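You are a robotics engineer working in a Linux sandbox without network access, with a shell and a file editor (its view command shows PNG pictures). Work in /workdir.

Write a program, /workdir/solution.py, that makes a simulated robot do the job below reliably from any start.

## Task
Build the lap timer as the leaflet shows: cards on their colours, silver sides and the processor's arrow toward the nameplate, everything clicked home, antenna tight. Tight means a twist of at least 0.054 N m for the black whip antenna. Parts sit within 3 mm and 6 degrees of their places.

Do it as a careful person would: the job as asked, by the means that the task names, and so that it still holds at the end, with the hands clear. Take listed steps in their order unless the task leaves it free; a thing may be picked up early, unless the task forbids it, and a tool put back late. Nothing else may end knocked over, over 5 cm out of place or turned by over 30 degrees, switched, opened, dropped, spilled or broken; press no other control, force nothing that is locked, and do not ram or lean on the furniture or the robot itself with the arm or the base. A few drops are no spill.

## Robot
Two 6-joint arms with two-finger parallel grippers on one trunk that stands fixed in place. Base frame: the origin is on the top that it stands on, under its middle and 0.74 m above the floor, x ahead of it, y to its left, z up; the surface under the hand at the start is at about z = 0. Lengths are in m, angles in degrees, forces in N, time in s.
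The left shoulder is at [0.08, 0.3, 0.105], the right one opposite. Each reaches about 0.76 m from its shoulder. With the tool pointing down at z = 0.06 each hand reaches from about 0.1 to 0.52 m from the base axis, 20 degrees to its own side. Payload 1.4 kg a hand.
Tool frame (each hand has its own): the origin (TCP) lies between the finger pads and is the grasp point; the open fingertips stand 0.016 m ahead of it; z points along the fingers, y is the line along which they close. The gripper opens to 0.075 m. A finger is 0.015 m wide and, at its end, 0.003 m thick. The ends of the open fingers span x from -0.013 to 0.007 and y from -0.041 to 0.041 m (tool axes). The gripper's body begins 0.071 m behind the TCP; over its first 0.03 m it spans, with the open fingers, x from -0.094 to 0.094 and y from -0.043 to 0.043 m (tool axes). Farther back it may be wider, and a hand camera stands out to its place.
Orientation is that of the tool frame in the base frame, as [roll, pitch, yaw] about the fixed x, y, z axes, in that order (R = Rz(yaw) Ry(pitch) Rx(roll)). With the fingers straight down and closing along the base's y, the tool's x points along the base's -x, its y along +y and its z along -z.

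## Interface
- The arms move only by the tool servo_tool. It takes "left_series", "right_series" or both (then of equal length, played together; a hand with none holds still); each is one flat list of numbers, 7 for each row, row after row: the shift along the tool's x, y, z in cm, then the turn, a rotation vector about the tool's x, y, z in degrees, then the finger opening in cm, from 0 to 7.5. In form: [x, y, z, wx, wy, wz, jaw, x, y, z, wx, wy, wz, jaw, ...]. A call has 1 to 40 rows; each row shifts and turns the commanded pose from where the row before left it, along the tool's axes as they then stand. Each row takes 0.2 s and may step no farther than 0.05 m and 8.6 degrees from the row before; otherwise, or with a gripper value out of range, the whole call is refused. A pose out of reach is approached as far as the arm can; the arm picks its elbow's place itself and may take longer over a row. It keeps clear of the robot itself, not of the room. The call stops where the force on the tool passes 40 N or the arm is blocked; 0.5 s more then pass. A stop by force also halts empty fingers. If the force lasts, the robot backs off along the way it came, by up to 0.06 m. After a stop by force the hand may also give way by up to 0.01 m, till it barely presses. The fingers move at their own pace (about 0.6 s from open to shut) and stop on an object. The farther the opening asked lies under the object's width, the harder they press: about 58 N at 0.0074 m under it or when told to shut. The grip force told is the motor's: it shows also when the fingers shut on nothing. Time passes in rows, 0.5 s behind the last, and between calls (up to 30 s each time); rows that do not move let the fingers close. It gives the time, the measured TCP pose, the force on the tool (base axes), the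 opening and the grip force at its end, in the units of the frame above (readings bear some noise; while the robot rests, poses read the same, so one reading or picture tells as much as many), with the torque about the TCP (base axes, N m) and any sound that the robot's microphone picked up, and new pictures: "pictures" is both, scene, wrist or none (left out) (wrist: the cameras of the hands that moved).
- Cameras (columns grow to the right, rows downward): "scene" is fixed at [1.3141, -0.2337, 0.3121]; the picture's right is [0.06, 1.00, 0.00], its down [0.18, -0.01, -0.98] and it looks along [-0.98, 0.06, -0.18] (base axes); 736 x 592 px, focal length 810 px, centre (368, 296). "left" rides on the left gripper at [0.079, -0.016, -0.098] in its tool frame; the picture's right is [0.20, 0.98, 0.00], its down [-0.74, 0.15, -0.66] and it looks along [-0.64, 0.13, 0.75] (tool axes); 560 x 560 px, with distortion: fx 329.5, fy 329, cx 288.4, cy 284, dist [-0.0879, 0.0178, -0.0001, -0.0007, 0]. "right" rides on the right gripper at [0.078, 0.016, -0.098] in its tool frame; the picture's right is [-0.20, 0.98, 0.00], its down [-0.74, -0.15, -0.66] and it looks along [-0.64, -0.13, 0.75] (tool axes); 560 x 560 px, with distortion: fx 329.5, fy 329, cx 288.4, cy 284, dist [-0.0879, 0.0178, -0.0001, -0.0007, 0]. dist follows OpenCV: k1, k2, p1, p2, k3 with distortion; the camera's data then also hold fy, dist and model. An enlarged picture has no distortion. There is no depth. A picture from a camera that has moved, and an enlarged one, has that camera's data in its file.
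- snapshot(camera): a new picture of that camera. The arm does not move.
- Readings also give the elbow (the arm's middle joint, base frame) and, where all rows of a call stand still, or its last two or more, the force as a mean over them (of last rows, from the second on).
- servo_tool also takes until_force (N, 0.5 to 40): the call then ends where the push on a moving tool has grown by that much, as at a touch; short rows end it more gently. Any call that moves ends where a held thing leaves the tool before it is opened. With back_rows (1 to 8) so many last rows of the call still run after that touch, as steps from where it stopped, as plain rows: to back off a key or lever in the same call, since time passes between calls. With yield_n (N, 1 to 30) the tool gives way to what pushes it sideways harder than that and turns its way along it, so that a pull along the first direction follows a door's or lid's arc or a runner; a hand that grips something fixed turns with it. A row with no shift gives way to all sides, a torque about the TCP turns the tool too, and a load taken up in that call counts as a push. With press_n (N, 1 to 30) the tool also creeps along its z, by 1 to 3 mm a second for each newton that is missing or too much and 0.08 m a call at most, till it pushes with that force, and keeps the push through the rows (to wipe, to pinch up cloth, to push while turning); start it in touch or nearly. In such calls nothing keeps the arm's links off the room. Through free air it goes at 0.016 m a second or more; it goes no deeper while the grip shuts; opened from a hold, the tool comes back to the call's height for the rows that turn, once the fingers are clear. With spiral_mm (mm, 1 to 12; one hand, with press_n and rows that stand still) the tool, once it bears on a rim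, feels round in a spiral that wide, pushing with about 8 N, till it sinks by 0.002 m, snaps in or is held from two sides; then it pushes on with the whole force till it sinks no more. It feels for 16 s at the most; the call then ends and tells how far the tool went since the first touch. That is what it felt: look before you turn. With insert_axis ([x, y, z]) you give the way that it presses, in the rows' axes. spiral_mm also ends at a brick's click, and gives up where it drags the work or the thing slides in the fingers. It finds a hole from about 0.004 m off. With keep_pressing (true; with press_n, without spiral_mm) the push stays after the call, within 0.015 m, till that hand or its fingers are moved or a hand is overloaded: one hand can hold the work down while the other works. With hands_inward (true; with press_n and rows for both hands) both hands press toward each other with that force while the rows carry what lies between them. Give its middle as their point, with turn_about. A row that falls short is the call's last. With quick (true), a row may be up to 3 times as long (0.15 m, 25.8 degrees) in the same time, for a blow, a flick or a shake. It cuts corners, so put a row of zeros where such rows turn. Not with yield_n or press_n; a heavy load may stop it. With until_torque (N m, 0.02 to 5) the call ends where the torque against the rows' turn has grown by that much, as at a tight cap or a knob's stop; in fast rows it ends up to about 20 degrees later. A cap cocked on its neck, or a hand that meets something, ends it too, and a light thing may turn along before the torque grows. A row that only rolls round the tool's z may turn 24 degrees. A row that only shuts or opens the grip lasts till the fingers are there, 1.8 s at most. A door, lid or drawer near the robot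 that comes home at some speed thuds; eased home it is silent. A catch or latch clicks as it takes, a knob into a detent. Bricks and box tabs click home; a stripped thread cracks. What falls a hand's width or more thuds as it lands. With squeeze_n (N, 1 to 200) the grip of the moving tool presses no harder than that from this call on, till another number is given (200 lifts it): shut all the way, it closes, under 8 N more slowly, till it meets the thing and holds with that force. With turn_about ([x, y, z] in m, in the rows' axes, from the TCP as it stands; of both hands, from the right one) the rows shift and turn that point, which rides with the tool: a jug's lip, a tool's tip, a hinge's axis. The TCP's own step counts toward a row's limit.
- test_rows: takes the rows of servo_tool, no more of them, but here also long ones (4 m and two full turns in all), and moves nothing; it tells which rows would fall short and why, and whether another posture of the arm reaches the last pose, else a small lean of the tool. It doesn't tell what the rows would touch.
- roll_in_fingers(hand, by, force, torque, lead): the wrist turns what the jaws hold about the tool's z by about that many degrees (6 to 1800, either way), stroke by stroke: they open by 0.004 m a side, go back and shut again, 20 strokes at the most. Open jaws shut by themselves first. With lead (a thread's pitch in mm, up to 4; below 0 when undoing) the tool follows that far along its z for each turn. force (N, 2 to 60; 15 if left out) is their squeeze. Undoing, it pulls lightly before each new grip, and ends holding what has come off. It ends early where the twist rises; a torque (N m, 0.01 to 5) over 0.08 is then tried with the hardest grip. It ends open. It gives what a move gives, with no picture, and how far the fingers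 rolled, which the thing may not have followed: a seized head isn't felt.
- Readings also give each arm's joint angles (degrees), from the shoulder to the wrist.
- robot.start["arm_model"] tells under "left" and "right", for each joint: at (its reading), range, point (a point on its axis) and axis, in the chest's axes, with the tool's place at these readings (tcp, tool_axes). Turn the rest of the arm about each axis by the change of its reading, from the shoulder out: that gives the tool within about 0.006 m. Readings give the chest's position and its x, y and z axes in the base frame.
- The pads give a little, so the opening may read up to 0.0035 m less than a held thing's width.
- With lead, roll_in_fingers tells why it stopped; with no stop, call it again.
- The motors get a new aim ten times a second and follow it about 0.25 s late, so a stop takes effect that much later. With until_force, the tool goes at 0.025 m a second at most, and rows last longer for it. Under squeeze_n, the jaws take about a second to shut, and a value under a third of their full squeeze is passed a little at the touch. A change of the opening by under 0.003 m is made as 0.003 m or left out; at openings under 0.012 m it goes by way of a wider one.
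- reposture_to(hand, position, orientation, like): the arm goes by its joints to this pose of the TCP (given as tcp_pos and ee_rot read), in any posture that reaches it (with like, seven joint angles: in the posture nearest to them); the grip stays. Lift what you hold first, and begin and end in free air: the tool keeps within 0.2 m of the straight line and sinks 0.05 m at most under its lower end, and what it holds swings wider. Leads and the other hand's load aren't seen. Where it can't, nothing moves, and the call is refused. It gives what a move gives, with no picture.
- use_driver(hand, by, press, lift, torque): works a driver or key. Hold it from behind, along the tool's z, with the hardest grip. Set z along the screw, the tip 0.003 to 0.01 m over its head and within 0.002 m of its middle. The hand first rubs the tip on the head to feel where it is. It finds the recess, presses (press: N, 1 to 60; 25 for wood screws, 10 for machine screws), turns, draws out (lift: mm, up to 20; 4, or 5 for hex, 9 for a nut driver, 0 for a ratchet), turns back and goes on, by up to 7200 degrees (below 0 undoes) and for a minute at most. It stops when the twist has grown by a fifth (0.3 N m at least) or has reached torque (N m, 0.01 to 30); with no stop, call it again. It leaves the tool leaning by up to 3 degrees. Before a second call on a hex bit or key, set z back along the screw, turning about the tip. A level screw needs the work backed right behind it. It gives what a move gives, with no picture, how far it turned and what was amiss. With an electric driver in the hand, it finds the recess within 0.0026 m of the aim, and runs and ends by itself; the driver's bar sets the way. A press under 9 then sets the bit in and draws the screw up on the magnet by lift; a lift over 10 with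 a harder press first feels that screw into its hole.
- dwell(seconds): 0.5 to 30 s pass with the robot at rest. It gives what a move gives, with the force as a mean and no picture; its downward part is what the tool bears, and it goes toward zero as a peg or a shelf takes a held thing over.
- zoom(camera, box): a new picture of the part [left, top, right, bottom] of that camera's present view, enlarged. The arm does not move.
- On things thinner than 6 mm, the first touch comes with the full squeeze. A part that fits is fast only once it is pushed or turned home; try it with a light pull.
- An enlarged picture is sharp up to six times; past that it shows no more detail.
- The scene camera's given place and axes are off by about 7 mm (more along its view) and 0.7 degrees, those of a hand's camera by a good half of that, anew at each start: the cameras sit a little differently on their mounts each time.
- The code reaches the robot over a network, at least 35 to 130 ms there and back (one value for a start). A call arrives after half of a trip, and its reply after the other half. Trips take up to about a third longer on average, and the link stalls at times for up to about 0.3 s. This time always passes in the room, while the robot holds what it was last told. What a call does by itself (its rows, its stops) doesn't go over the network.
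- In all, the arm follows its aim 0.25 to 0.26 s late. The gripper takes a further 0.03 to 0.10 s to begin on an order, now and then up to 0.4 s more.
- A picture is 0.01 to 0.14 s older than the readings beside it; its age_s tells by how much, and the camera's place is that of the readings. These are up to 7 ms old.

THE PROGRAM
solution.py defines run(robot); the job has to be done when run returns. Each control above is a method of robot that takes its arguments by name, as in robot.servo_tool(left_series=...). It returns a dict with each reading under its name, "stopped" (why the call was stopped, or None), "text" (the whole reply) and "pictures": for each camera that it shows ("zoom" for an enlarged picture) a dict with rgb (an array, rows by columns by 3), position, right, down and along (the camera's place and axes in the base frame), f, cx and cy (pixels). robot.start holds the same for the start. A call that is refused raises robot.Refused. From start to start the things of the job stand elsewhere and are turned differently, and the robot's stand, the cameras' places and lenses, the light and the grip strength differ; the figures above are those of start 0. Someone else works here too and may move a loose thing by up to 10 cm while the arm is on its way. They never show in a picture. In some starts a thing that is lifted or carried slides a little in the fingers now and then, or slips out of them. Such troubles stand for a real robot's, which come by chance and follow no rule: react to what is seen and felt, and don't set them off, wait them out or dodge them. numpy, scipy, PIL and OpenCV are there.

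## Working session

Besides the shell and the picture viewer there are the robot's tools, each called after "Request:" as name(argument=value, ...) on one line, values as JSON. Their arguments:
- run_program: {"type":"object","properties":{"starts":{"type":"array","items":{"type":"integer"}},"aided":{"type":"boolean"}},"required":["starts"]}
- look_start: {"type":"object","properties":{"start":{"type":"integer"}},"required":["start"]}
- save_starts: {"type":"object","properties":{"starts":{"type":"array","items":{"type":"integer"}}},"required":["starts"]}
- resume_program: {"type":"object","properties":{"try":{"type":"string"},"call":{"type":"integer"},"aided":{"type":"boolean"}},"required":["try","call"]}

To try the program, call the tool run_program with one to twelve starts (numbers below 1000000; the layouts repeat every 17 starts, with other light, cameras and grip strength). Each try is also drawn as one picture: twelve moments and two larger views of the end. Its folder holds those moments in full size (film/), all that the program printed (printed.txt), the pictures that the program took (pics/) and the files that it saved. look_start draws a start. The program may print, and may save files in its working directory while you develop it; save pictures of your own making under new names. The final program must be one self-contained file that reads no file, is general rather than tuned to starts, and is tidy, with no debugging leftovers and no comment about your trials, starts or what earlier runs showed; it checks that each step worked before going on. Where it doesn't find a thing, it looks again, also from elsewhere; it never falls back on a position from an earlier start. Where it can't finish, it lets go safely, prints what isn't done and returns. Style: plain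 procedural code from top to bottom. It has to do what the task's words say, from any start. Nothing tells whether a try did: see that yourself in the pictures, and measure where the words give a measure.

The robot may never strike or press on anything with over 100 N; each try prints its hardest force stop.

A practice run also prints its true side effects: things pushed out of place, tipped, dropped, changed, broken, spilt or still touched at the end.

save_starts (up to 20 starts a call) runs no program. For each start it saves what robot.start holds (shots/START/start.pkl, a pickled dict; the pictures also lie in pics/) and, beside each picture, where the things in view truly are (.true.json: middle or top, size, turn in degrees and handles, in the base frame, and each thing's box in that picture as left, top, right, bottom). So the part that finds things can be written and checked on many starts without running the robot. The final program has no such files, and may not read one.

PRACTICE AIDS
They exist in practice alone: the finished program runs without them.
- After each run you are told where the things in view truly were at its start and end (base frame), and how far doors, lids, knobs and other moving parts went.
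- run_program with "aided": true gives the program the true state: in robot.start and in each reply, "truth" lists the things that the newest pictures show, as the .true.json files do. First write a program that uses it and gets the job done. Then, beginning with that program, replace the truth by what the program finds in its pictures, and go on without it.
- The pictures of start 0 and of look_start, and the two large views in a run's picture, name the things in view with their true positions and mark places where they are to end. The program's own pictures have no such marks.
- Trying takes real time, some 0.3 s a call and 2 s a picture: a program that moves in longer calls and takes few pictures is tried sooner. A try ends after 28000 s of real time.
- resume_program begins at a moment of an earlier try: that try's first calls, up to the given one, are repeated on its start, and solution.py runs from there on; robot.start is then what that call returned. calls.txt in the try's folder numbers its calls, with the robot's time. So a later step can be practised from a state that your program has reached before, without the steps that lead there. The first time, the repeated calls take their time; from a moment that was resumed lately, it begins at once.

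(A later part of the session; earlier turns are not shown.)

```bash
cd /workdir/src; cat a_geometry.py
```

```text
"""Builds the lap timer with the right arm, guided by the camera on its hand.

Lengths are in m and angles in degrees; only the tables of shapes are written in mm.
A pose is a 4x4 matrix, and most helpers take whole arrays of poses.
All that the program knows about the robot and the table is kept in the namespace `w`.
A step that finds something amiss raises RuntimeError and is then taken up again.
"""
from itertools import product
from types import SimpleNamespace

import cv2
import numpy as np
from numpy.linalg import inv, norm
from scipy import ndimage, sparse
from scipy.sparse.csgraph import dijkstra
from scipy.spatial import ConvexHull
from scipy.spatial.transform import Rotation

X, Y, Z = range(3)
MM = 0.001


# ---------------------------------------------------------------------------------------- poses

def shift(x=0.0, y=0.0, z=0.0):
    offset = np.stack(np.broadcast_arrays(x, y, z), -1)
    T = np.tile(np.eye(4), offset.shape[:-1] + (1, 1))
    T[..., :3, 3] = offset
    return T


def spin(axis, angle):
    angle = np.radians(angle)
    T = shift(np.zeros(angle.shape))
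    i, j = (axis + 1) % 3, (axis + 2) % 3
    T[..., i, i] = T[..., j, j] = np.cos(angle)
    T[..., j, i], T[..., i, j] = np.sin(angle), -np.sin(angle)
    return T


def frame(position, axes):
    T = shift(*position)
    T[:3, :3] = axes
    return T


def apply(T, points):
    return points @ T[..., :3, :3].swapaxes(-1, -2) + T[..., None, :3, 3]


def twist(T):
    """A pose as six numbers: its shift and its rotation vector."""
    return np.r_[T[:3, 3], Rotation.from_matrix(T[:3, :3]).as_rotvec(degrees=True)]


def untwist(x):
    return frame(x[:3], Rotation.from_rotvec(x[3:], degrees=True).as_matrix())


def adjoint(T):
    """Carries small twists from the frame T into the frame in which T is given."""
    R = T[:3, :3]
    return np.block([[R, np.radians(np.cross(T[:3, 3], R.T).T)], [np.zeros((3, 3)), R]])


def heading(T):
    return np.degrees(np.arctan2(T[..., 1, 0], T[..., 0, 0]))


def slant(T):
    """How far a pose's z axis leans from upright."""
    return np.degrees(np.arccos(np.clip(T[..., 2, 2], -1, 1)))


def level(T):
    return shift(T[0, 3], T[1, 3]) @ spin(Z, heading(T))


# ------------------------------------------------------------------------------------------ arm

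SHOULDER = np.array([0.06, -0.3, 0.105])
REACH_OUT, UPPER_ARM, FOREARM, CRANK, WRIST = 0.02, 0.264, 0.2523, 13.77, 0.074
TOOL = shift(0.044, 0, 0.1663)
LOWEST = np.array([-148, -88, 26, -88, 2, -118])
HIGHEST = np.array([173, 118, 175, 88, 178, 118])


def links(q):
    """The frames of the elbow, the wrist and the tool at the joint angles q."""
    q = np.moveaxis(q, -1, 0)
    shoulder = shift(*SHOULDER) @ spin(Z, q[0]) @ shift(REACH_OUT) @ spin(Y, q[1])
    elbow = shoulder @ shift(z=UPPER_ARM) @ spin(Y, q[2] - CRANK)
    wrist = elbow @ shift(z=FOREARM) @ spin(Y, q[3] + CRANK)
    return elbow, wrist, wrist @ shift(z=WRIST) @ spin(X, q[4] - 90) @ spin(Z, q[5]) @ TOOL


def tool_at(q):
    return links(q)[2]


def joints(T):
    """The joint angles for a tool pose; out of reach, the elbow comes out straight."""
    x, y, z = np.moveaxis((T @ inv(TOOL))[..., :3, 3] - SHOULDER, -1, 0)
    pan = np.arctan2(y, x)
    R = spin(Z, -np.degrees(pan)) @ T
    pitch = np.arctan2(R[..., 0, 2], R[..., 2, 2]) % (2 * np.pi)
    out, up = np.hypot(x, y) - REACH_OUT - WRIST * np.sin(pitch), z - WRIST * np.cos(pitch)
    bend = np.arccos(np.clip((out**2 + up**2 - UPPER_ARM**2 - FOREARM**2) / (2 * UPPER_ARM * FOREARM), -1, 1))
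    lift = np.arctan2(out, up) - np.arctan2(FOREARM * np.sin(bend), UPPER_ARM + FOREARM * np.cos(bend))
    q = [pan, lift, bend, pitch - lift - bend,
         np.arccos(np.clip(R[..., 1, 2], -1, 1)), np.arctan2(R[..., 1, 0], R[..., 1, 1])]
    return np.degrees(np.stack(q, -1)) + (0, 0, CRANK, -CRANK, 0, 0)


def slack(T):
    """How many degrees the joints keep from their limits at a tool pose."""
    q = joints(T)
    return np.minimum(q - LOWEST, HIGHEST - q).min(-1)


def polar(T):
    """Distance and bearing of a pose from the shoulder, seen from above."""
    x, y = T[..., 0, 3] - SHOULDER[0], T[..., 1, 3] - SHOULDER[1]
    return np.hypot(x, y), np.degrees(np.arctan2(y, x))


def downward(yaw, lean=0):
    """The tool pointing down, its fingers leaning toward the direction yaw."""
    return spin(Z, yaw) @ spin(Y, 180 - np.asarray(lean))


def within_reach(T):
    """The tool pose T, leaned outward no more than the wrist's range demands."""
    outward = shift(*T[:3, 3]) @ spin(Z, polar(T)[1])
    options = outward @ spin(Y, -np.arange(0, 40, 1.5)) @ inv(outward) @ T
    return options[np.argmax(np.minimum(slack(options), 3))]


# --------------------------------------------------------------------------------------- shapes

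def solid(corners, paint):
    points = np.array(corners, float) * MM
    return SimpleNamespace(points=points, planes=np.unique(ConvexHull(points).equations.round(7), axis=0), paint=paint)


def block(centre, size, heights, paint, bevel=0.0):
    centre, half = np.array([*centre, np.mean(heights)]), np.array([*size, np.ptp(heights)]) / 2
    return solid([centre + (half - cut) * sign
                  for sign in product((-1, 1), repeat=3) for cut in bevel * (1 - np.eye(3))], paint)


def cone(centre, radii, heights, paint, sides=16):
    angles = np.arange(sides) * 2 * np.pi / sides
    return solid([(centre[0] + r * np.sin(a), centre[1] + r * np.cos(a), z)
                  for r, z in zip(radii, heights) for a in angles], paint)


def decal(corners, height, paint):
    return solid([(x, y, z) for x, y in corners for z in (height - 0.02, height + 0.03)], paint)


def patch(centre, size, height, paint):
    return decal(centre + np.array(list(product((-0.5, 0.5), repeat=2))) * size, height, paint)


def moved(T, solids):
    back = inv(T)
    return [SimpleNamespace(points=apply(T, s.points), planes=s.planes @ back, paint=s.paint) for s in solids]


def corners(solids):
    return np.vstack([s.points for s in solids])


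def middle(name, T):
    return apply(T, corners(SHAPES[name])).mean(-2)


def grounded(name, T):
    """A pose, raised or lowered until the thing touches the table."""
    return shift(z=-apply(T, corners(SHAPES[name]))[..., 2].min(-1)) @ T


def grid(solids, step):
    """Points that fill the box around some solids."""
    low, high = corners(solids).min(0), corners(solids).max(0)
    return np.array(list(product(*(np.linspace(a, b, int((b - a) / step) + 2) for a, b in zip(low, high)))))


def card(colour):
    return [block((0, 1.9), (27.75, 4), (6.3, 31), colour, 0.3), block((0, 0), (27.85, 8), (30.2, 36), colour, 0.5),
            block((0, -2.05), (25.9, 3.9), (6.3, 28.9), 'silver'), block((0, 0), (21, 2), (0, 6.3), 'silver'),
            *moved(spin(X, 90), [patch((0, 18.5), (18, 9), 4, 'white'), patch((0, 19), (15, 3.1), 4.06, 'black')])]


def hand_shape(opening):
    """The fingers' four sections on either side, from the tips up, and then the gripper's body."""
    cuts = [(16, -5.1, 5.3, 0.3, 3), (6.2, -12.8, 5.75, -0.1, 4.5), (-12, -28.7, 6.35, 0.6, 7.3),
            (-25, -40, 6.35, 1.2, 13), (-45, -94, 6.35, 3, 27), (-62, -94, 8, 3, 40)]
    fingers = [solid([(x, side * (opening / MM / 2 + y), z) for z, back, front, inner, outer in pair
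                      for x, y in ((back, inner), (back, inner + 2), (front, inner), (front, outer))], 'hidden')
               for pair in zip(cuts, cuts[1:]) for side in (-1, 1)]
    return fingers + [block((-42, 0), (104, 96), (-160, -60), 'hidden')]


# Each thing's frame lies at the middle of its foot. The base has its nameplate toward -y and the
# antenna toward +x; a part that sits right in it is turned the same way.
SLOTS = {'red': (-70, 19), 'blue': (-24, 19), 'yellow': (-24, -19), 'green': (-70, -19)}
PORT, STUD = (81.1, -26.05), (81.1, 24.1)
LEAFLET_FACE = shift(0, -0.0965) @ spin(X, 60)
SHAPES = {
    'base': [
        *(patch((x, y - 1.55), (38.1, 25.15), 23, colour) for colour, (x, y) in SLOTS.items()),
        *(block(slot, (29.6, 9.6), (23, 29.8), 'black') for slot in SLOTS.values()),
        block((0, 0), (210, 100), (0, 15.6), 'grey', 1.9),
        solid([(-23 + i * (71.5 - cut), j * (40.5 - cut), z) for i, j in product((-1, 1), repeat=2)
               for cut, z in ((0, 15.6), (0, 19.85), (2.5, 23))], 'dark'),
        block((26, 0), (13.2, 50), (23, 29.8), 'black'), decal([(18.9, -31), (33.3, -31), (26.1, -37.1)], 23, 'white'),
        *(patch((26.1 + side * 16.3, 0), (0.64, 59.6), 23, 'white') for side in (-1, 1)),
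        *(patch((26.1, side * 29.8), (32.6, 0.64), 23, 'white') for side in (-1, 1)),
        block(PORT, (18.4, 11), (15.6, 26), 'black'),
        cone(STUD, (3.3, 3.3), (15.6, 24.5), 'gold'), cone(STUD, (5.75, 5.75), (15.6, 18.2), 'gold', 6)],
    'card stand': [block((0, 0), (200, 40), (0, 6), 'dark', 1.2),
                   *(block((x, 0), (31, 10.6), (6, 12.6), 'black') for x in (-75, -25, 25, 75))],
    'parts stand': [block((0, 0), (200, 66), (0, 6.1), 'dark', 1.2), block((-5, 0), (19.5, 12.2), (6.1, 18), 'black'),
                    block((58, 0), (13.6, 51.5), (6.1, 12.9), 'black')],
    'leaflet': [
        *moved(LEAFLET_FACE, [
            *(patch((119 + 0.69 * x, 48 + 0.69 * y), (27, 18), 0.2, colour)
              for colour, (x, y) in zip(SLOTS, ((-91, 19), (-46, 19), (-46, -19), (-91, -19)))),
            patch((103, 48.5), (144, 69), 0.1, 'dark'),
            decal([(-159, 47), (-140, 74), (-42, 42), (-55, 12)], 0.1, 'dark'),
            decal([(-196, 218), (-183, 245), (-104, 222), (-115, 197)], 0.1, 'dark')]),
        solid([(x, y, z) for x in (-210, 210) for y, z in ((-96.5, 0), (56.5, 265), (96.5, 0))], 'white')],
    **{colour + ' card': card(colour) for colour in SLOTS},
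    'processor': [block((0, 0), (29.8, 56), (5.9, 10.1), 'purple', 0.2), block((0, 6), (30, 35.7), (10.1, 20), 'black'),
                  decal([(-8.2, -15), (8.2, -15), (0, -26.4)], 10.1, 'white'), block((0, 0), (4.6, 44), (0, 5.9), 'black')],
    'cover': [block((0, 0), (55.3, 13.2), (50.9, 70.1), 'teal', 1.9), block((0, 0), (148.9, 88.2), (0, 50.9), 'clear'),
              *(block((0, side * 44.8), (152.5, 0.7), (0, 5.4), 'rim') for side in (-1, 1)),
              *(block((side * 75.9, 0), (0.7, 90.3), (0, 5.4), 'rim') for side in (-1, 1))],
    'log stick': [block((0, 0), (17.5, 8.8), (11.5, 45), 'orange', 1.15), block((0, 0), (12, 4.5), (0, 11.5), 'silver')],
    'antenna': [cone((0, 0), (5.56, 3.9), (20.3, 106), 'black'), cone((0, 0), (8.05, 8.05), (2.8, 20.3), 'black'),
                cone((0, 0), (7.9, 7.9), (0, 2.8), 'gold')]}
FLAT = ('leaflet', 'base', 'card stand', 'parts stand')
LARGE = (*FLAT, 'cover')  # only these tell by how much the arm's readings are turned
STANDS = {'green card': ('card stand', 25, 7), 'red card': ('card stand', -25, 7), 'blue card': ('card stand', 75, 7),
          'yellow card': ('card stand', -75, 7), 'log stick': ('parts stand', -5, 7), 'antenna': ('parts stand', -68, 6)}
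MAST_AND_SHOULDER = [cone((0, 0), (55, 40), (0, 100), 'hidden'), cone(SHOULDER[:2] / MM, (70, 70), (0, 120), 'hidden'),
                     *moved(shift(z=0.09) @ spin(Y, -15), [cone((0, 0), (28, 28), (0, 600), 'hidden')])]
IDLE_HAND = [block((0, 0), (210, 100), (-260, 20), 'hidden')]


def pinch(point, yaw, width, merit=1.0, bite=6, steepest=180):
    """Grasps that close on a point along the direction yaw, at all leans, with the tips `bite` beyond the point.

    Each is the tool's pose on the thing, the thing's width there, and how true a hold it gives.
    """
    return [(shift(*np.array(point) * MM) @ downward(yaw + flip, lean) @ shift(z=(bite - 16) * MM), width * MM, merit)
            for flip, lean in product((0, 180), np.arange(-steepest, steepest + 1, 7.5))]


def part(seat, entry, pinches, rests, falls=(), turns=(0,), spare=16):
    """entry: how deep it goes in; rests: how it may be laid on the table, as turns about x and y; falls: how else it may
    come to lie; turns: how it may be turned in its seat; spare: how much wider than the part the fingers open."""
    grasps, widths, merits = map(np.array, zip(*pinches))
    lies = np.array([spin(X, a) @ spin(Y, b) for a, b in (*rests, *falls)])
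    return SimpleNamespace(seats=shift(*np.array(seat) * MM) @ spin(Z, turns), entry=entry * MM, grasps=grasps, widths=widths,
                           merits=merits, rests=lies[:len(rests)], lies=lies, spare=spare * MM)


# The parts, in the leaflet's order.
ON_FACE, ON_EDGE = [(90, 0), (-90, 0)], [(0, 90), (0, -90)]
PARTS = {
    **{colour + ' card': part((*slot, 24.5), 5.3, pinch((0, 0, 30), 0, 8) + pinch((0, 0, 30), 90, 28, 0.6)
                              + pinch((0, 0, 28), 90, 28, 0.4, 0), ON_FACE, [*ON_EDGE, (180, 0)])
       for colour, slot in SLOTS.items()},
    'processor': part((26, 0, 24.2), 5.6, pinch((0, 4, 13), 90, 30) + pinch((0, 6, 20.5), 90, 30, 0.6)
                      + pinch((0, 6, 20.5), 0, 35.7, 0.7) + pinch((0, 0, 10.5), 0, 56, 0.4),
                      [(0, roll) for roll in (0, 25, -25, 90, -90, 110, -110, 180)]),
    'cover': part((-23, 0, 15.6), 7.4, pinch((0, 0, 62), 0, 13.3) + pinch((0, 0, 62), 90, 55.3, 0.55),
                  [(0, 0)], ON_FACE, (0, 180)),
    'log stick': part((*PORT, 17.7), 8.3, pinch((0, 0, 39), 0, 8.8) + pinch((0, 0, 39), 90, 17.5, 0.7)
                      + pinch((0, 0, 36), 90, 17.5, 0.4, 0), ON_FACE, ON_EDGE),
    'antenna': part((*STUD, 19.5), 7.5, [grasp for yaw in (0, 45, 90, 135) for grasp in pinch((0, 0, 56), yaw, 9.6)]
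                    + pinch((0, 0, 56), 90, 9.6, 0.5, 2.5), [(92.8, 0)], (), np.arange(0, 360, 30), 36)}
BASE_GRASPS, BASE_WIDTHS, BASE_MERITS = map(np.array, zip(*(
    grasp for *point, yaw, width, merit in
    [(26, 0, 30.5, 90, 13.2, 1), (26, 0, 30.5, 0, 50, 0.8), (*PORT, 25, 0, 11, 1), (-23, 0, 78, 0, 13.3, 1),
     (-23, 0, 78, 90, 55.3, 0.8),
     *((*slot, z, *way) for z in (30.5, 31.7) for slot in SLOTS.values() for way in ((0, 9.6, 1), (90, 29.6, 0.5)))]
    for grasp in pinch(point, yaw, width, merit, steepest=60))))

# The hand as balls (x, y, z, radius); those of a finger move out with the opening.
FINGER = [(x, r, z, r) for z, r, row in (
    (14, 2, (-3, 3)), (9, 2.5, (-8, -2, 3)), (3, 3, (-12, -5, 2)), (-5, 4, (-19, -9, 1)), (-14, 5, (-26, -13, 0)),
    (-25, 8, (-34, -17, -1)), (-37, 12, (-60, -40, -20, -3)), (-52, 18, (-82, -56, -30, -6))) for x in row]
BODY = [*((x, y, -85, 36) for x in (-68, -20) for y in (-22, 22)), (-44, 0, -125, 52), (-44, 0, -170, 50),
        (87, 18, -108, 26), (45, 10, -112, 28)]
BALLS = np.array(FINGER + [(x, -y, z, r) for x, y, z, r in FINGER] + BODY) * MM
SPREAD = np.outer(np.repeat([0.5, -0.5, 0], [len(FINGER), len(FINGER), len(BODY)]), (0, 1, 0, 0))


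def placed(T, balls):
    centres = apply(T, balls[..., :3])
    return np.concatenate([centres, np.broadcast_to(balls[..., 3:], centres.shape[:-1] + (1,))], -1)


def specks(points):
    return np.c_[points, np.zeros(len(points))]


def hand_balls(T, opening):
    return placed(T, BALLS + np.asarray(opening)[..., None, None] * SPREAD)


def forearm_balls(q):
    return placed(links(q)[0], np.array([(0, 0, share * FOREARM, 0.04) for share in (0.1, 0.4, 0.7, 1)]))


def clearance(balls, solids, enough):
    """The least distance of each set of balls from the solids, told up to `enough`."""
    flat = balls.reshape(-1, 4)
    gaps = np.full(len(flat), enough)
    low, high = (flat[:, :3] - flat[:, 3:] - enough).T.copy(), (flat[:, :3] + flat[:, 3:] + enough).T.copy()
    for s in solids:
        near = np.flatnonzero(((low < s.points.max(0)[:, None]) & (high > s.points.min(0)[:, None])).all(0))
        distance = (flat[near, :3] @ s.planes[:, :3].T + s.planes[:, 3]).max(1) - flat[near, 3]
        gaps[near] = np.minimum(gaps[near], distance)
    return gaps.reshape(balls.shape[:-1]).min(-1)


def headroom(balls):
    """The least height of each set of balls over the table."""
    return (balls[..., 2] - balls[..., 3]).min(-1)


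# -------------------------------------------------------------------------- what is known so far

def read_pose(reply, hand='right'):
    return frame(reply[hand + '_tcp_pos'], Rotation.from_euler('xyz', reply[hand + '_ee_rot'], degrees=True).as_matrix())


def unrolled(T):
    """The frame of the arm's last link before the roll; in it, the readings' error changes least."""
    return T @ shift(-TOOL[0, 3]) @ spin(Z, -joints(T)[..., 5])


def corrected(T, error):
    link = unrolled(T)
    return link @ error @ inv(link) @ T


def tool_pose(w):
    """Where the tool truly is, as far as the pictures have shown."""
    return corrected(w.reading, w.error)


def pose_of(w, name):
    if name == 'table':
        return np.eye(4)
    if name == 'hand':
        return tool_pose(w)
    return pose_of(w, w.carrier[name]) @ w.local[name]


def assign(w, name, carrier, T):
    w.carrier[name], w.local[name] = carrier, inv(pose_of(w, carrier)) @ T


def riders(w, name):
    return [other for other, carrier in w.carrier.items() if carrier == name]


def assembly(w, name):
    """A thing with all that it carries, in its own frame."""
    return SHAPES[name] + [s for rider in riders(w, name) for s in moved(w.local[rider], SHAPES[rider])]


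def surroundings(w, *left_out):
    """All that has been found, but for the things named and what they carry."""
    names = [name for name, carrier in w.carrier.items()
             if name not in left_out and carrier not in left_out and (carrier in w.carrier or carrier not in FLAT)]
    return (MAST_AND_SHOULDER + moved(read_pose(w.reply, 'left'), IDLE_HAND)
            + [s for name in names for s in moved(pose_of(w, name), SHAPES[name])])
```

```bash
cd /workdir/src; cat c_motion.py d_plan.py
```

```text
# --------------------------------------------------------------------------------------- moving

RISES = np.array([(0, -up - near, near, 0, 0, 0) for up, near in
                  ((0, 0), (6, 0), (13, 0), (24, 0), (4, 12), (13, 12), (6, 28), (20, 28))])


def carried(w):
    return next(iter(riders(w, 'hand')), None)


def send(w, rows, **options):
    """Plays rows; raises where the arm runs into something or the fingers lose what they hold."""
    for first in range(0, len(rows), 40):
        w.reply = w.robot.servo_tool(right_series=np.round(rows[first:first + 40], 4).ravel().tolist(), **options)
        move, w.reading = twist(inv(w.reading) @ read_pose(w.reply)), read_pose(w.reply)
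        w.clicked |= 'snap' in w.reply.get('heard', '')
        w.drift = max(w.drift, min(1, w.drift + 4 * norm(move[:3]) + norm(move[3:]) / 60))
        if w.width and w.reply['right_finger_gap'] < 0.35 * w.width:
            name, w.width = carried(w), 0
            if name:
                assign(w, name, 'table', level(pose_of(w, name)))
                w.lost.add(name)
            raise RuntimeError('the fingers have lost their hold')
        if w.reply['stopped'] and not options:
            raise RuntimeError(w.reply['stopped'])


def rows_along(w, path, step):
    """The rows that take the tool along some true poses, in steps of at most this length."""
    readings, rows = corrected(np.array(path), inv(w.error)), []
    for a, b in zip(readings, readings[1:]):
        move = twist(inv(a) @ b)
        count = 1 + int(max(norm(move[:3]) / step, norm(move[3:]) / min(8.3, 400 * step)))
        marks = [untwist(move * i / count) for i in range(count + 1)]
        rows += [[*twist(inv(c) @ d) * (100, 100, 100, 1, 1, 1), 100 * w.jaw] for c, d in zip(marks, marks[1:])]
    return rows


def line(w, T, step=0.012):
    send(w, rows_along(w, [tool_pose(w), T, T], step))


def stand_still(w, count, **options):
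    send(w, [[0, 0, 0, 0, 0, 0, 100 * w.jaw]] * count, **options)


def set_jaw(w, opening):
    w.jaw = min(opening, 0.075)
    stand_still(w, 1)


def arm_balls(w, q):
    """Forearm, hand and load as balls, at the joint angles q."""
    tool = tool_at(q)
    balls = [forearm_balls(q), hand_balls(tool, w.jaw)]
    if carried(w):
        balls.append(placed(tool @ w.local[carried(w)], specks(grid(SHAPES[carried(w)], 0.03))))
    return np.concatenate(balls, -2)


def travel(w, T):
    """Goes to a pose through free air, rising and drawing in on the way as far as the things around ask."""
    start, goal = joints(tool_pose(w)), joints(T)
    routes = np.array([(start, start + a, goal + b, goal) for a in RISES for b in RISES])
    marks = np.r_[np.arange(0, 1, 1 / 6), np.arange(1, 2, 1 / 18), np.linspace(2, 3, 7)]
    blend = np.maximum(0, 1 - np.abs(marks[:, None] - np.arange(4)))
    balls = arm_balls(w, blend @ routes)
    gaps = np.minimum(clearance(balls, surroundings(w, carried(w)), 0.04), headroom(balls))
    lengths = norm(np.diff(balls[..., :3], axis=1), axis=-1).max(-1)
    toll = 1 + 60 * (1 - gaps / 0.04)**2 + 500 * (gaps < 0.005)
    best = np.argmin((lengths * (toll[:, 1:] + toll[:, :-1])).sum(1))
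    if gaps[best, 6:].min() < min(0, gaps[best, 0]) - 4 * MM:
        raise RuntimeError('there is no free way for the hand')
    for a, b in zip(routes[best], routes[best, 1:]):
        if np.abs(b - a).max() > 0.5:
            a = joints(tool_pose(w))
            path = tool_at(np.linspace(a, b, 2 + int(np.abs(b - a).max() / (4 if carried(w) else 6))))
            send(w, rows_along(w, path, 0.03 if carried(w) else 0.045))
    line(w, T)


def wiggle(w, radius, **options):
    """Leads the tool once round a level circle."""
    circle = np.r_[[(0, 0)], spin(Z, np.arange(0, 360, 52))[:, :2, 0], [(0, 0)]]
    send(w, rows_along(w, shift(*circle.T * radius) @ tool_pose(w), 0.01), **options)


def lower(w, T, radius=0.0):
    """Sinks gently to a pose or onto what is in the way, and takes back the depth that the arm could not follow."""
    line(w, T, 0.003)
    if radius:
        wiggle(w, radius)
    line(w, shift(z=max(0, tool_pose(w)[2, 3] - T[2, 3])) @ tool_pose(w), 0.005)


def let_go(w):
    """Opens the fingers a little and draws them back."""
    w.width = 0
    set_jaw(w, max(w.jaw, w.reply['right_finger_gap'] + 0.014 * (w.jaw == 0)))
    line(w, within_reach(tool_pose(w) @ shift(z=-0.018)), 0.008)
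    line(w, within_reach(shift(z=0.012) @ tool_pose(w) @ shift(z=-0.012)))


# ------------------------------------------------------------------------------------ searching

LOOKOUTS = np.array([shift(*SHOULDER[:2]) @ spin(Z, bearing) @ shift(out, 0, up) @ downward(0, lean)
                     for out, up, lean, bearings in ((0.2, 0.18, 14, (-25, 15, 50, 80)), (0.3, 0.27, 33, (70, 40, 10, -25)),
                                                     (0.25, 0.23, 22, (-45, -5, 30, 62)), (0.36, 0.3, 45, (55, 25, -5)),
                                                     (0.16, 0.16, 3, (-20, 20, 60)))
                     for bearing in bearings])
CELL, MAP_CORNER, MAP_SIZE = 0.005, np.array([-0.1, -0.8]), (220, 260)


def calibrate(w):
    """Finds how the camera sits on the hand, from where it sees the open fingers against the bare table."""
    w.jaw, best, mount = 0.075, 0, w.mount
    for T in LOOKOUTS[[1, 2, 3, 5, 0]]:
        travel(w, T)
        tool, fingers = tool_pose(w), hand_shape(w.reply['right_finger_gap'])
        tips = [SimpleNamespace(points=s.points, planes=s.planes, paint='black') for s in fingers[:4]]
        view = picture(w, apply(tool, corners(tips)), 0.015)
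        for depth in np.arange(-21, 22, 3) * MM:
            start, _ = slide(view, shift(*view.camera[:3, 2] * depth) @ tool, tips, view.hand[4:], 0.012)
            seen, quality = fit(view, start, tips, view.hand[4:], start, np.diag([4 * MM] * 3 + [0.3] * 3))
            if quality > best:
                best, mount = quality, inv(seen) @ tool @ w.mount
        if best > 0.68:
            break
    w.mount = mount


def in_sight(w, name):
    seen = middle(name, inv(tool_pose(w) @ w.mount) @ pose_of(w, name))
    across, down = seen[:2] / max(seen[2], 1e-3)
    return abs(across) < 0.8 and -0.8 < down < min(0.4, abs(across) - 0.15)


def look_around(w):
    """Measures the large things in sight anew, and looks for those that are missing."""
    for name in FLAT[::-1]:
        if name not in w.lost and in_sight(w, name):
            look(w, name, 4 * MM)
    view = picture(w)
    for name in [name for name in SHAPES if name in w.lost]:
        view.camera = tool_pose(w) @ w.mount
        if find(w, name, view):
            w.lost.remove(name)
    return view


def search(w):
    """Looks for what is missing, first from near where it last was, then from everywhere else."""
    if not carried(w):
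        w.jaw = 0
    w.error, w.drift = w.usual_error, max(w.drift, 1)
    last = next((pose_of(w, name) for name in w.lost if name in w.carrier), tool_pose(w))
    aims = apply(LOOKOUTS, np.array([(-0.04, 0, 0.19)]))[:, 0]
    for T in LOOKOUTS[np.argsort(norm(aims[:, :2] - last[:2, 3], axis=1))]:
        travel(w, T)
        look_around(w)
        if not w.lost:
            return
    raise LookupError('cannot find the ' + ', the '.join(sorted(w.lost)))


def cells(points):
    return np.clip(np.round((points[..., :2] - MAP_CORNER) / CELL), 0, np.array(MAP_SIZE) - 1).astype(np.int32)


def room_map(solids, blocked):
    """For each cell of the table, the distance to the nearest solid or blocked cell; negative within them."""
    taken = blocked.astype(np.uint8)
    for s in solids:
        cv2.fillConvexPoly(taken, cv2.convexHull(cells(s.points)[:, ::-1].copy()), 1)
    return CELL * (ndimage.distance_transform_edt(taken == 0) - ndimage.distance_transform_edt(taken))


def room(distances, poses, name):
    """How far a thing at each of these poses keeps from everything in a room map."""
    points = grid(SHAPES[name], 0.025)
    if name == 'base':
        points = points[points[:, 2] == 0]
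    index = cells(apply(poses, points))
    return distances[index[..., 0], index[..., 1]].min(-1)


def survey(w):
    """Finds all things, and marks where the table ends or something unknown lies on it."""
    w.jaw, views = 0, []
    for T in LOOKOUTS[:8]:
        travel(w, T)
        views.append(look_around(w))
    w.usual_error = w.error
    if w.lost:
        search(w)
    points = np.c_[np.indices(MAP_SIZE).reshape(2, -1).T * CELL + MAP_CORNER, np.zeros(np.prod(MAP_SIZE))]
    bare = np.zeros(len(points), bool)
    for view in views:
        view.camera = corrected(view.reading, w.error) @ w.mount
        seen = apply(inv(view.camera), points)
        pixels = project(view, seen)
        inside = np.flatnonzero((seen[:, 2] > 0.05) & ((pixels > 0) & (pixels < len(view.rgb) - 1)).all(1))
        inside = inside[cast(view, backdrop(view, surroundings(w)), pixels[inside])[0] < 0]
        column, row = pixels[inside].astype(int).T
        bare[inside] |= view.maps['light'][row, column] > -0.5
    apart = room_map(surroundings(w), np.zeros(MAP_SIZE)) > 0.02
    w.blocked = ndimage.binary_opening(~bare.reshape(MAP_SIZE) & apart, np.ones((4, 4)))


def inspect(w, name):
    """Measures a thing, after what carries it; raises if it is not there."""
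    on_table = w.carrier[name] == 'table'
    if w.carrier[name] in FLAT:
        inspect(w, w.carrier[name])
    if not look(w, name, 5 * MM if on_table else 1.5 * MM) and not look(w, name, 15 * MM if on_table else 6 * MM):
        w.lost.add(name)
        raise RuntimeError(f'the {name} is not where it was')


# ------------------------------------------------------------------------------------- planning

FAIR_EASE = 0.55


def lean_of(T):
    return 180 - slant(T)


def straightness(name, tools):
    """From 0 to 1, how well each grasp serves to put a part in.

    The wrist is soft, so a push runs along the line from the wrist to the part: that line should be upright.
    """
    if name == 'antenna':  # it is only stood on its stud with this grasp
        return np.interp(lean_of(tools), (10, 54, 58), (1, 0.6, 0))
    return np.interp(lean_of(tools @ spin(Y, 12.5)), (5, 13, 20, 23), (1, 0.85, 0.3, 0))


def rate(w, name, poses, tools, openings, host='table', rise=0.0):
    """Scores from 0 (impossible) to 1 for holding a thing at some poses with some grasps, and raising it from there."""
    T = poses @ tools
    reading = corrected(T, inv(w.error))
    score = np.clip(np.minimum(slack(reading) - 4, slack(shift(z=rise) @ reading)) / 8, 0, 1) * (lean_of(T) < 75)
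    viable = score > 0
    openings = np.broadcast_to(np.minimum(openings, 0.075), score.shape)[viable]
    approach = [T[viable] @ shift(z=-back) for back in (0, 0.02, 0.045)]
    balls = np.concatenate([forearm_balls(joints(approach[-1])), *(hand_balls(at, openings) for at in approach)], -2)
    near = np.minimum(headroom(balls), clearance(balls, surroundings(w, name), 0.005))
    far = clearance(balls, surroundings(w, name, host), 0.02)
    score[viable] *= np.clip(np.minimum((near - 0.5 * MM) / 0.004, far / 0.02), 0, 1)
    return score * (1 - lean_of(T) / 150)


def varied(w, scores):
    """Shuffles scores the more, the more often the present part has given trouble, so that other ways get tried."""
    return scores * w.random.uniform(size=scores.shape[-1])**(max(0, w.troubles - 1) / 4)


def fits_around(w, name, tools, openings):
    """Which grasps keep the open fingers clear of the thing itself."""
    return clearance(hand_balls(tools, np.minimum(openings, 0.075)), assembly(w, name), 0.005) > MM


def taking_scores(w, name):
    """How well each grasp takes a part from where it is."""
    p = PARTS[name]
    return (rate(w, name, pose_of(w, name), p.grasps, p.widths + p.spare, w.carrier[name], 0.012)
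            * fits_around(w, name, p.grasps, p.widths + p.spare) * p.merits)


def seating_scores(w, name, tools, widths):
    """How well each grasp puts a part into the base, for each way in which it may sit there."""
    p = PARTS[name]
    seats = (pose_of(w, 'base') @ p.seats)[:, None]
    scores = rate(w, name, seats, tools, widths + 0.014, 'base', 0.045 if name == 'cover' else 0.015)
    return scores * straightness(name, tools)


def loose_parts(w):
    return [name for name in riders(w, 'table') if name in PARTS]


def stops(w, name):
    """Free places on the table where a part could be set down for a new grip, and how roomy each is."""
    count, rests = 6000, PARTS[name].rests
    out = w.random.uniform(0.2, 0.68 if w.lane else 0.6, count)
    poses = (shift(*SHOULDER[:2]) @ spin(Z, w.random.uniform(-40, 70, count)) @ shift(out)
             @ spin(Z, w.random.uniform(0, 360, count)) @ rests[w.random.integers(len(rests), size=count)])
    poses = grounded(name, poses)
    space = room(room_map(surroundings(w, name) + w.lane, w.blocked), poses, name)
    scores = np.interp(space, (0.012, 0.05, 0.08), (0, 0.8, 1)) * np.clip(1 - 2 * (out - 0.4), 0, 1)
    for other in set(loose_parts(w)) - {name}:
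        scores *= np.interp(norm((poses - pose_of(w, other))[:, :2, 3], axis=1), (0.08, 0.18), (0.3, 1))
    best = np.argsort(-scores, kind='stable')[:max(200, 50 * len(rests))]
    return poses[best], scores[best]


def slots(name, to_base):
    """Where a part could be stood up for a new grip, and how well: on its stand, or loosely in the mouth of its socket."""
    if name not in STANDS:
        return []
    stand, x, z = STANDS[name]
    on_stand = [(stand, shift(x * MM, 0, z * MM) @ spin(Z, turn), 1) for turn in (0, 180)]
    return on_stand + [('base', PARTS[name].seats[0], 0.3)] * (to_base and name != 'antenna')


def plan_move(w, name, to_base):
    """Chooses a grasp on a part, and where to take it: into the base, or to a stop on the way there.

    Returns the grasp, the part's width in it, the thing that is to carry the part, and its pose on that.
    """
    p = PARTS[name]
    if carried(w):
        tools, widths, merits = np.r_[p.grasps, [inv(w.local[name])]], np.r_[p.widths, w.width], np.r_[p.merits, 0]
        taking = np.arange(len(tools)) == len(p.grasps)
    else:
        tools, widths, merits, taking = p.grasps, p.widths, p.merits, varied(w, taking_scores(w, name))
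    goals, scores = [('base', seat) for seat in p.seats], seating_scores(w, name, tools, widths) * to_base
    if (scores * taking).max() < 0.35 * taking.max():
        poses, space = stops(w, name)
        goals += [('table', T) for T in poses]
        at_stop = rate(w, name, poses[:, None], tools, widths + p.spare, rise=0.012) * space[:, None]
        for host, slot, merit in slots(name, to_base):
            goals.append((host, slot))
            at_stop = np.r_[at_stop, [merit * rate(w, name, pose_of(w, host) @ slot, tools, widths + p.spare, host, 0.015)]]
        regrip = at_stop * fits_around(w, name, tools, widths + p.spare) * merits
        worth = np.maximum(scores.max(0), 0.01 * straightness(name, tools))
        for _ in range(4):
            onward = at_stop * 0.5 * (regrip * worth).max(1, keepdims=True)
            worth = np.maximum(worth, onward.max(0))
        scores = np.r_[scores, onward]
    goal, grasp = np.unravel_index(np.argmax(scores * taking), scores.shape)
    if not scores[goal, grasp] * taking[grasp] > 0:
        raise RuntimeError(f'no way to move the {name}')
    return tools[grasp], widths[grasp], *goals[goal]


def screwing_poses(base):
    """The tool's poses along one stroke that turns the antenna."""
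    hold = base @ PARTS['antenna'].seats[0] @ shift(z=0.067)
    return shift(*hold[:3, 3]) @ downward(polar(hold)[1]) @ spin(Z, np.arange(-96, 97, 8))


def without(w, *names):
    """A copy of what is known, to try things out in, with some parts left out."""
    carrier = {name: carrier for name, carrier in w.carrier.items() if name not in names}
    return SimpleNamespace(**{**vars(w), 'carrier': carrier, 'local': dict(w.local)})


def hindrance(w, name):
    """The loose part that keeps the hand from taking this one, if there is any."""
    score = taking_scores(w, name).max()
    for other in loose_parts(w):
        if other != name and score < 0.3 and taking_scores(without(w, other), name).max() > 2 * score + 0.1:
            return other
    return None


def offers(w, names):
    """For the parts to be put in, the scores of the grasps by which they can be taken off their stands."""
    trial, taking = without(w, *loose_parts(w), carried(w)), {}
    for name in names:
        taking[name] = np.zeros(len(PARTS[name].grasps))
        if w.carrier[name] in ('card stand', 'parts stand'):
            taking[name] = taking_scores(trial, name) * np.maximum(0, 1 - lean_of(PARTS[name].grasps) / 60)
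            del trial.carrier[name]
    return taking


def ease_of_work(w, taking, base):
    """From 0 to 1, how well the hardest of the parts on offer could be put in with the base at this pose."""
    trial, ease = without(w, *loose_parts(w), carried(w)), 1
    trial.local['base'] = base
    for name in taking:
        p = PARTS[name]
        scores = seating_scores(trial, name, p.grasps, p.widths).max(0)
        trial.carrier[name], trial.local[name] = 'base', p.seats[0]
        ease = min(ease, scores.max())
        if taking[name].max() > 0:
            ease = min(ease, (scores * taking[name]).max() / taking[name].max())
        if name == 'antenna':
            ease = min(ease, rate(trial, name, np.eye(4), screwing_poses(base), 0.04, 'base').min())
        if ease < 0.1:
            break
    return ease


def plan_slide(w, names):
    """The cheapest way for the base over the table to a place where the parts named can be put in."""
    start = pose_of(w, 'base')
    shape = (41, 41, 24)
    i, j, k = np.indices(shape).reshape(3, -1)
    first = np.ravel_multi_index((28, 24, 0), shape)
    poses = shift(0.02 * (i - i[first]), 0.02 * (j - j[first])) @ start @ spin(Z, 15 * k)
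    firm = room(room_map(surroundings(w, 'base', *loose_parts(w)), w.blocked), poses, 'base')
    toll = 1 + 30 * np.clip(1 - firm / 0.035, 0, 1)**2 + 1000 * (firm < 0.008) + 200 * np.maximum(0, polar(poses)[0] - 0.52)
    for name in loose_parts(w):
        toll += 8 * (room(room_map(moved(pose_of(w, name), SHAPES[name]), np.zeros(MAP_SIZE)), poses, 'base') < 0.025)
    graph = sparse.csr_matrix((len(poses), len(poses)))
    for di, dj, dk in ((1, 0, 0), (0, 1, 0), (1, 1, 0), (1, -1, 0), (0, 0, 1)):
        here = np.flatnonzero((i + di < shape[0]) & (j + dj < shape[1]) & (j + dj >= 0))
        there = np.ravel_multi_index((i[here] + di, j[here] + dj, k[here] + dk), shape, mode='wrap')
        graph += sparse.csr_matrix((0.01 * norm([di, dj, 1.5 * dk]) * (toll[here] + toll[there]), (here, there)), graph.shape)
    cost, previous = dijkstra(graph, directed=False, indices=first, return_predecessors=True)
    cost += 0.05 * toll
    for name in names:
        out, bearing = polar(poses @ PARTS[name].seats[0])
        cost += np.where((out > 0.2) & (out < (0.35 if name in ('cover', 'antenna') else 0.39)) & (bearing > -35), 0, np.inf)
    taking, node, least = offers(w, names), None, np.inf
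    for candidate in np.argsort(cost)[:300]:
        if cost[candidate] >= least:
            break
        ease = ease_of_work(w, taking, poses[candidate])
        total = cost[candidate] + 3 * max(0, 0.85 - ease) + 10 * max(0, 0.5 - ease)
        if ease > 0.1 and total < least:
            node, least, w.ease = candidate, total, min(ease, FAIR_EASE)
    if node is None:
        w.ease = 0
        raise RuntimeError('no place for the base within reach')
    nodes = [node]
    while nodes[-1] != first:
        nodes.append(previous[nodes[-1]])
    return poses[nodes[::-1]]


def slide_merits(w, path):
    """The merit of each grasp on the base for sliding it up to each pose of a path."""
    pinches = specks((BASE_GRASPS @ shift(z=0.012))[:, :3, 3])
    usable = clearance(pinches[:, None], assembly(w, 'base'), 0.01) < MM
    usable &= fits_around(w, 'base', BASE_GRASPS, BASE_WIDTHS + 0.016)
    scores = np.minimum.accumulate(rate(w, 'base', path[:, None], BASE_GRASPS, BASE_WIDTHS + 0.016) * usable)
    return np.arange(len(path))[:, None] * scores**0.7 * BASE_MERITS * (1 - 4 * norm(pinches[:, :2], axis=1))
```

```bash
cd /workdir; ls runs | tail -5; cat runs/042*/log.txt | head -40; cat runs/043*/log.txt | head -40
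```

```text
041_start114
041_start117
041_start118
042_start109
043_start109
>pull  
  >travel (678,-129,81 h105 s136) 
    #75 t86 2r [ -3.7  -0.7 -18.1  -5.9  -0.3   1.2] j0  -> (252,-274,138 h94 s165) g0.0 F[ 0.5 -0.1  0.3] Mz0.03 sl13  
    #76 t89 12r [ 98.6 338.1 221.9 -38.   20.7  -4.8] j0  -> (658,-121,77 h107 s133) g0.0 F[-9.6 -2.6 -1. ] Mz0.01 sl30  
    #77 t90 2r [ 3.9 -0.7  2.4  0.2  0.5 -0.3] j0  -> (658,-116,77 h108 s133) g0.0 F[-3.  -0.4 -0.4] Mz-0.03 sl30  
  #78 look base d5 dr1.00 q 0.18 0.72 OK [-0.4 -6.4 24.  -0.1 -0.5 -0. ] | err [ 18.8 -11.1  -0.1] yaw -0.9 tilt 0.0/0
  #79 t92 4r [-7.3  6.1 23.3 -0.3 -0.4  0.3] j0  -> (680,-115,65 h107 s132) g0.0 F[-4.6 -1.5 -0.8] Mz-0.02 sl30  
  #80 look base d5 dr0.25 q 0.68 0.69 OK [-1.4 -2.5  0.5  0.1  0.  -0.2] | err [ 19.5 -13.6  -0.1] yaw -1.1 tilt 0.0/0
  #81 t94 3r [-4.6 -5.2  4.5  0.1 -0.4  0.4] j0  -> (681,-117,59 h107 s132) g0.0 F[-10.7  -2.1   0.4] Mz-0.02 sl30  
  #82 t102 40r [ -1.2 -78.1 -22.6   4.1  -0.2   0.2] j0  -> (622,-132,45 h107 s133) g0.0 F[6.9 1.8 0.6] Mz0.05 sl30  
  #83 t105 9r [  2.8  44.3 -24.7  -4.2   0.4   0.1] j0  -> (624,-133,72 h107 s133) g0.0 F[ 2.  -0.1 -1.3] Mz-0.01 sl30  
  #84 look base d20 dr0.57 q 0.15 0.50 0.53 0.63 0.64 0.55 0.64 OK [ 33.7 -20.   -0.6   0.   -0.   -0.2] | err [ 19.1 -14.9  -0.1] yaw -1.3 tilt 0.0/0
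PRINT the base has not come nearer
>back_off  
  >let_go  
    #85 t107 1r [0. 0. 0. 0. 0. 0.] j14  -> (624,-133,72 h107 s133) g14.1 F[-0.2  0.1 -1.2] Mz-0.03 sl30  
    #86 t108 4r [  1.1   1.2 -17.9  -0.   -0.   -0. ] j14  -> (614,-135,89 h107 s133) g14.1 F[ 0.5  0.1 -2.7] Mz0.03 sl30  
    #87 t109 3r [  1.4   9.6 -20.1  -0.   -0.   -0. ] j14  -> (606,-138,109 h107 s133) g14.1 F[ 2.   0.1 -1.4] Mz-0.02 sl30  
PRINT (761,-101,0 h44 s0) (np.float64(0.7287866275842195), np.float64(15.853688933363992))
>pull  
  >travel (677,-135,81 h105 s136) 
    #88 t111 4r [-3.9 28.8 47.7 -0.3  0.2 -0.1] j0  -> (658,-126,103 h107 s132) g0.0 F[-7.2 -1.8 -1.3] Mz-0.03 sl30  
    #89 t112 2r [ 0.2 -2.7  4.9  0.3 -0.1 -0.1] j0  -> (659,-125,98 h107 s132) g0.0 F[-2.5 -1.  -0.6] Mz-0.02 sl30  
  #90 look base d5 dr0.59 q 0.77 OK [ 1.1  2.7  0.  -0.  -0.   0.2] | err [ 18.4 -13.2  -0.1] yaw -1.2 tilt 0.0/0
  #91 t114 5r [ -0.6 -11.2  35.9  -0.2   0.1  -0.2] j0  -> (674,-118,64 h107 s133) g0.0 F[-3.2 -0.8 -0.1] Mz0.03 sl30  
  #92 look base d5 dr0.30 q 0.69 0.69 OK [ 0.4  0.6  0.3 -0.   0.1 -0.1] | err [ 18.3 -12.5  -0.1] yaw -1.3 tilt 0.0/0
  #93 t115 3r [-0.9 -2.9  6.2 -0.5  0.  -0.1] j0  -> (679,-118,60 h107 s132) g0.0 F[-2.8 -0.5 -0.4] Mz-0.04 sl30  
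  #94 t124 40r [  0.7 -79.8 -23.3   4.7  -0.3  -0. ] j0  -> (620,-134,44 h107 s134) g0.0 F[-0.2  0.  -0.1] Mz0.00 sl30  
  #95 t126 9r [  2.8  44.3 -24.6  -4.2   0.4   0. ] j0  -> (621,-133,72 h107 s133) g0.0 F[-0.2 -0.8 -1.7] Mz-0.06 sl30  
  #96 look base d20 dr0.60 q 0.16 0.48 0.57 0.54 0.63 0.54 0.63 OK [ 34.1 -20.2  -0.2   0.   -0.1  -0.1] | err [ 17.1 -13.9  -0.1] yaw -1.4 tilt 0.0/0
PRINT the base has not come nearer
>back_off  
  >let_go  
    #97 t128 1r [0. 0. 0. 0. 0. 0.] j14  -> (621,-133,74 h107 s133) g14.1 F[ 0.2  0.  -1.1] Mz0.01 sl30  
    #98 t129 4r [  1.1   1.2 -17.9  -0.   -0.   -0. ] j14  -> (612,-135,89 h107 s133) g14.1 F[1.  0.8 0. ] Mz-0.06 sl30  
    #99 t131 3r [  1.4   9.6 -20.1  -0.   -0.   -0. ] j14  -> (603,-137,110 h107 s133) g14.1 F[1.  0.4 0.2] Mz-0.07 sl30  
PRINT (757,-101,0 h44 s0) (np.float64(0.7250294913656367), np.float64(15.941937461317142))
>pull  
  >travel (673,-135,81 h105 s136) 
    #100 t132 4r [-3.7 28.5 48.6 -0.4  0.1  0.3] j0  -> (654,-125,105 h107 s132) g0.0 F[2.6 0.8 0. ] Mz0.07 sl30  
>pull  
  >travel (678,-129,81 h105 s136) 
    #75 t86 2r [ -3.7  -0.7 -18.1  -5.9  -0.3   1.2] j0  -> (252,-274,137 h94 s165) g0.0 F[ 1.9 -0.5  2.2] Mz0.03 sl13  
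    #76 t89 12r [ 98.1 338.4 221.6 -38.1  20.5  -4.8] j0  -> (658,-124,79 h107 s133) g0.0 F[6.8 2.1 0.4] Mz-0.02 sl30  
    #77 t90 2r [ 7.2 -1.8  4.6  0.3  0.7 -0.3] j0  -> (657,-115,75 h108 s133) g0.0 F[-3.5 -0.5 -0.1] Mz-0.04 sl30  
  #78 look base d5 dr1.00 q 0.18 0.71 OK [-0.4 -6.4 24.2 -0.  -0.5 -0.1] | err [ 18.8 -11.1  -0.1] yaw -1.0 tilt 0.0/0
  #79 t92 4r [-8.8  7.6 21.5 -0.4 -0.3  0.5] j0  -> (680,-113,65 h107 s132) g0.0 F[-3.3 -0.5 -0.5] Mz-0.04 sl30  
  #80 look base d5 dr0.25 q 0.69 0.69 OK [-1.5 -2.7  0.6  0.  -0.  -0.3] | err [ 19.6 -13.8  -0.1] yaw -1.2 tilt 0.0/0
  #81 t94 3r [-6.3 -5.8  4.2  0.2 -0.3  0.5] j0  -> (681,-118,60 h107 s132) g0.0 F[0.9 0.  1. ] Mz-0.01 sl30  
  #82 t103 40r [  -4.2 -200.7   28.9   27.8   -2.    -0.6] j0  -> (630,-133,50 h106 s133) g0.0 F[-2.6  0.5  1.2] Mz0.03 sl30  stopped in row 40 (right hand): the arm was blocked (hand on something outside); the commanded pose is now the measured one
PRINT stopped in row 40 (right hand): the arm was blocked (hand on something outside); the commanded pose is now the measured one
>back_off  
  >let_go  
    #83 t104 1r [0. 0. 0. 0. 0. 0.] j14  -> (630,-133,50 h106 s133) g14.1 F[-1.   0.   0.1] Mz-0.01 sl29  
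    #84 t105 4r [  1.1   1.2 -17.9  -0.   -0.   -0. ] j14  -> (613,-137,48 h106 s136) g14.1 F[ 2.8  0.3 -0.9] Mz-0.02 sl30  
    #85 t106 3r [  1.4   9.1 -20.5  -0.   -0.   -0. ] j14  -> (607,-139,71 h106 s136) g14.1 F[1.6 0.8 0.1] Mz0.00 sl30  
PRINT (765,-99,0 h44 s0) (np.float64(0.732724433403047), np.float64(15.937987100470764))
>pull  
  >travel (680,-133,81 h105 s136) 
    #86 t107 2r [  2.5  41.6 -39.4  -6.   -0.2  -0.6] j0  -> (605,-139,124 h106 s130) g0.0 F[-2.6 -0.4 -2.5] Mz-0.04 sl30  
    #87 t109 5r [-2.2 19.9 61.4  1.9  1.6  0.5] j0  -> (662,-125,108 h107 s131) g0.0 F[-5.  -0.5 -0.4] Mz-0.01 sl30  
    #88 t110 2r [ 1.2 -6.4  6.   1.4  0.6  0.2] j0  -> (662,-122,99 h107 s132) g0.0 F[ 1.5 -1.7  1.3] Mz0.05 sl30  
  #89 look base d5 dr1.00 q 0.77 OK [-5.4  5.  -0.5  0.   0.  -0.2] | err [ 22.6 -11.9  -0.1] yaw -1.4 tilt 0.0/0
  #90 t112 4r [ -2.5 -17.   31.1  -0.1  -0.    0.1] j0  -> (671,-121,65 h107 s133) g0.0 F[-3.4 -0.5 -0.1] Mz0.03 sl30  
  #91 look base d5 dr0.30 q 0.69 0.69 OK [ 0.2  0.1  0.   0.   0.1 -0. ] | err [ 22.7 -11.7  -0.1] yaw -1.4 tilt 0.0/0
  #92 t113 3r [ 0.1 -3.7  7.5 -0.6 -0.1 -0. ] j0  -> (676,-119,61 h107 s132) g0.0 F[-0.8  0.   1.1] Mz0.01 sl30  
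  #93 t122 40r [  -3.4 -209.8   81.3   41.    -2.3   -1.7] j0  -> (672,-119,67 h107 s132) g0.0 F[-8.3 -2.   0.1] Mz0.03 sl30  stopped in row 40 (right hand): the arm was blocked (hand on something outside); the commanded pose is now the measured one
PRINT stopped in row 40 (right hand): the arm was blocked (hand on something outside); the commanded pose is now the measured one
>back_off  
  >let_go  
    #94 t124 1r [0. 0. 0. 0. 0. 0.] j14  -> (672,-120,68 h107 s132) g14.1 F[ 0.7  0.5 -0.1] Mz-0.01 sl30  
    #95 t126 4r [  1.1   1.1 -17.9  -0.   -0.   -0. ] j14  -> (658,-125,66 h107 s130) g14.1 F[ 7.2  2.6 -0.1] Mz-0.06 sl30  
    #96 t127 3r [  1.4  10.  -19.6  -0.   -0.   -0. ] j14  -> (644,-128,72 h107 s132) g14.1 F[3.4 0.6 0.3] Mz-0.01 sl30  
PRINT (762,-99,0 h44 s0) (np.float64(0.7299651413118693), np.float64(16.005405231473063))
PRINT debug stop
>withdraw  
  >travel (241,-385,180 h155 s166) 
    #97 t128 2r [  3.4  46.6 -39.9  -6.   -0.2  -0.7] j14  -> (643,-129,135 h107 s127) g14.1 F[6.6 1.1 0.4] Mz0.04 sl30  
    #98 t132 15r [   7.  -302.4 -297.3   34.6    5.   -55.4] j14  -> (243,-371,202 h154 s162) g14.1 F[-1.   3.9 -3.2] Mz-0.12 sl9  
    #99 t133 2r [ 5.5  1.9  1.6  0.4  0.7 -0.1] j14  -> (239,-366,199 h154 s162) g14.1 F[-0.4 -0.5  1. ] Mz0.00 sl8  
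```

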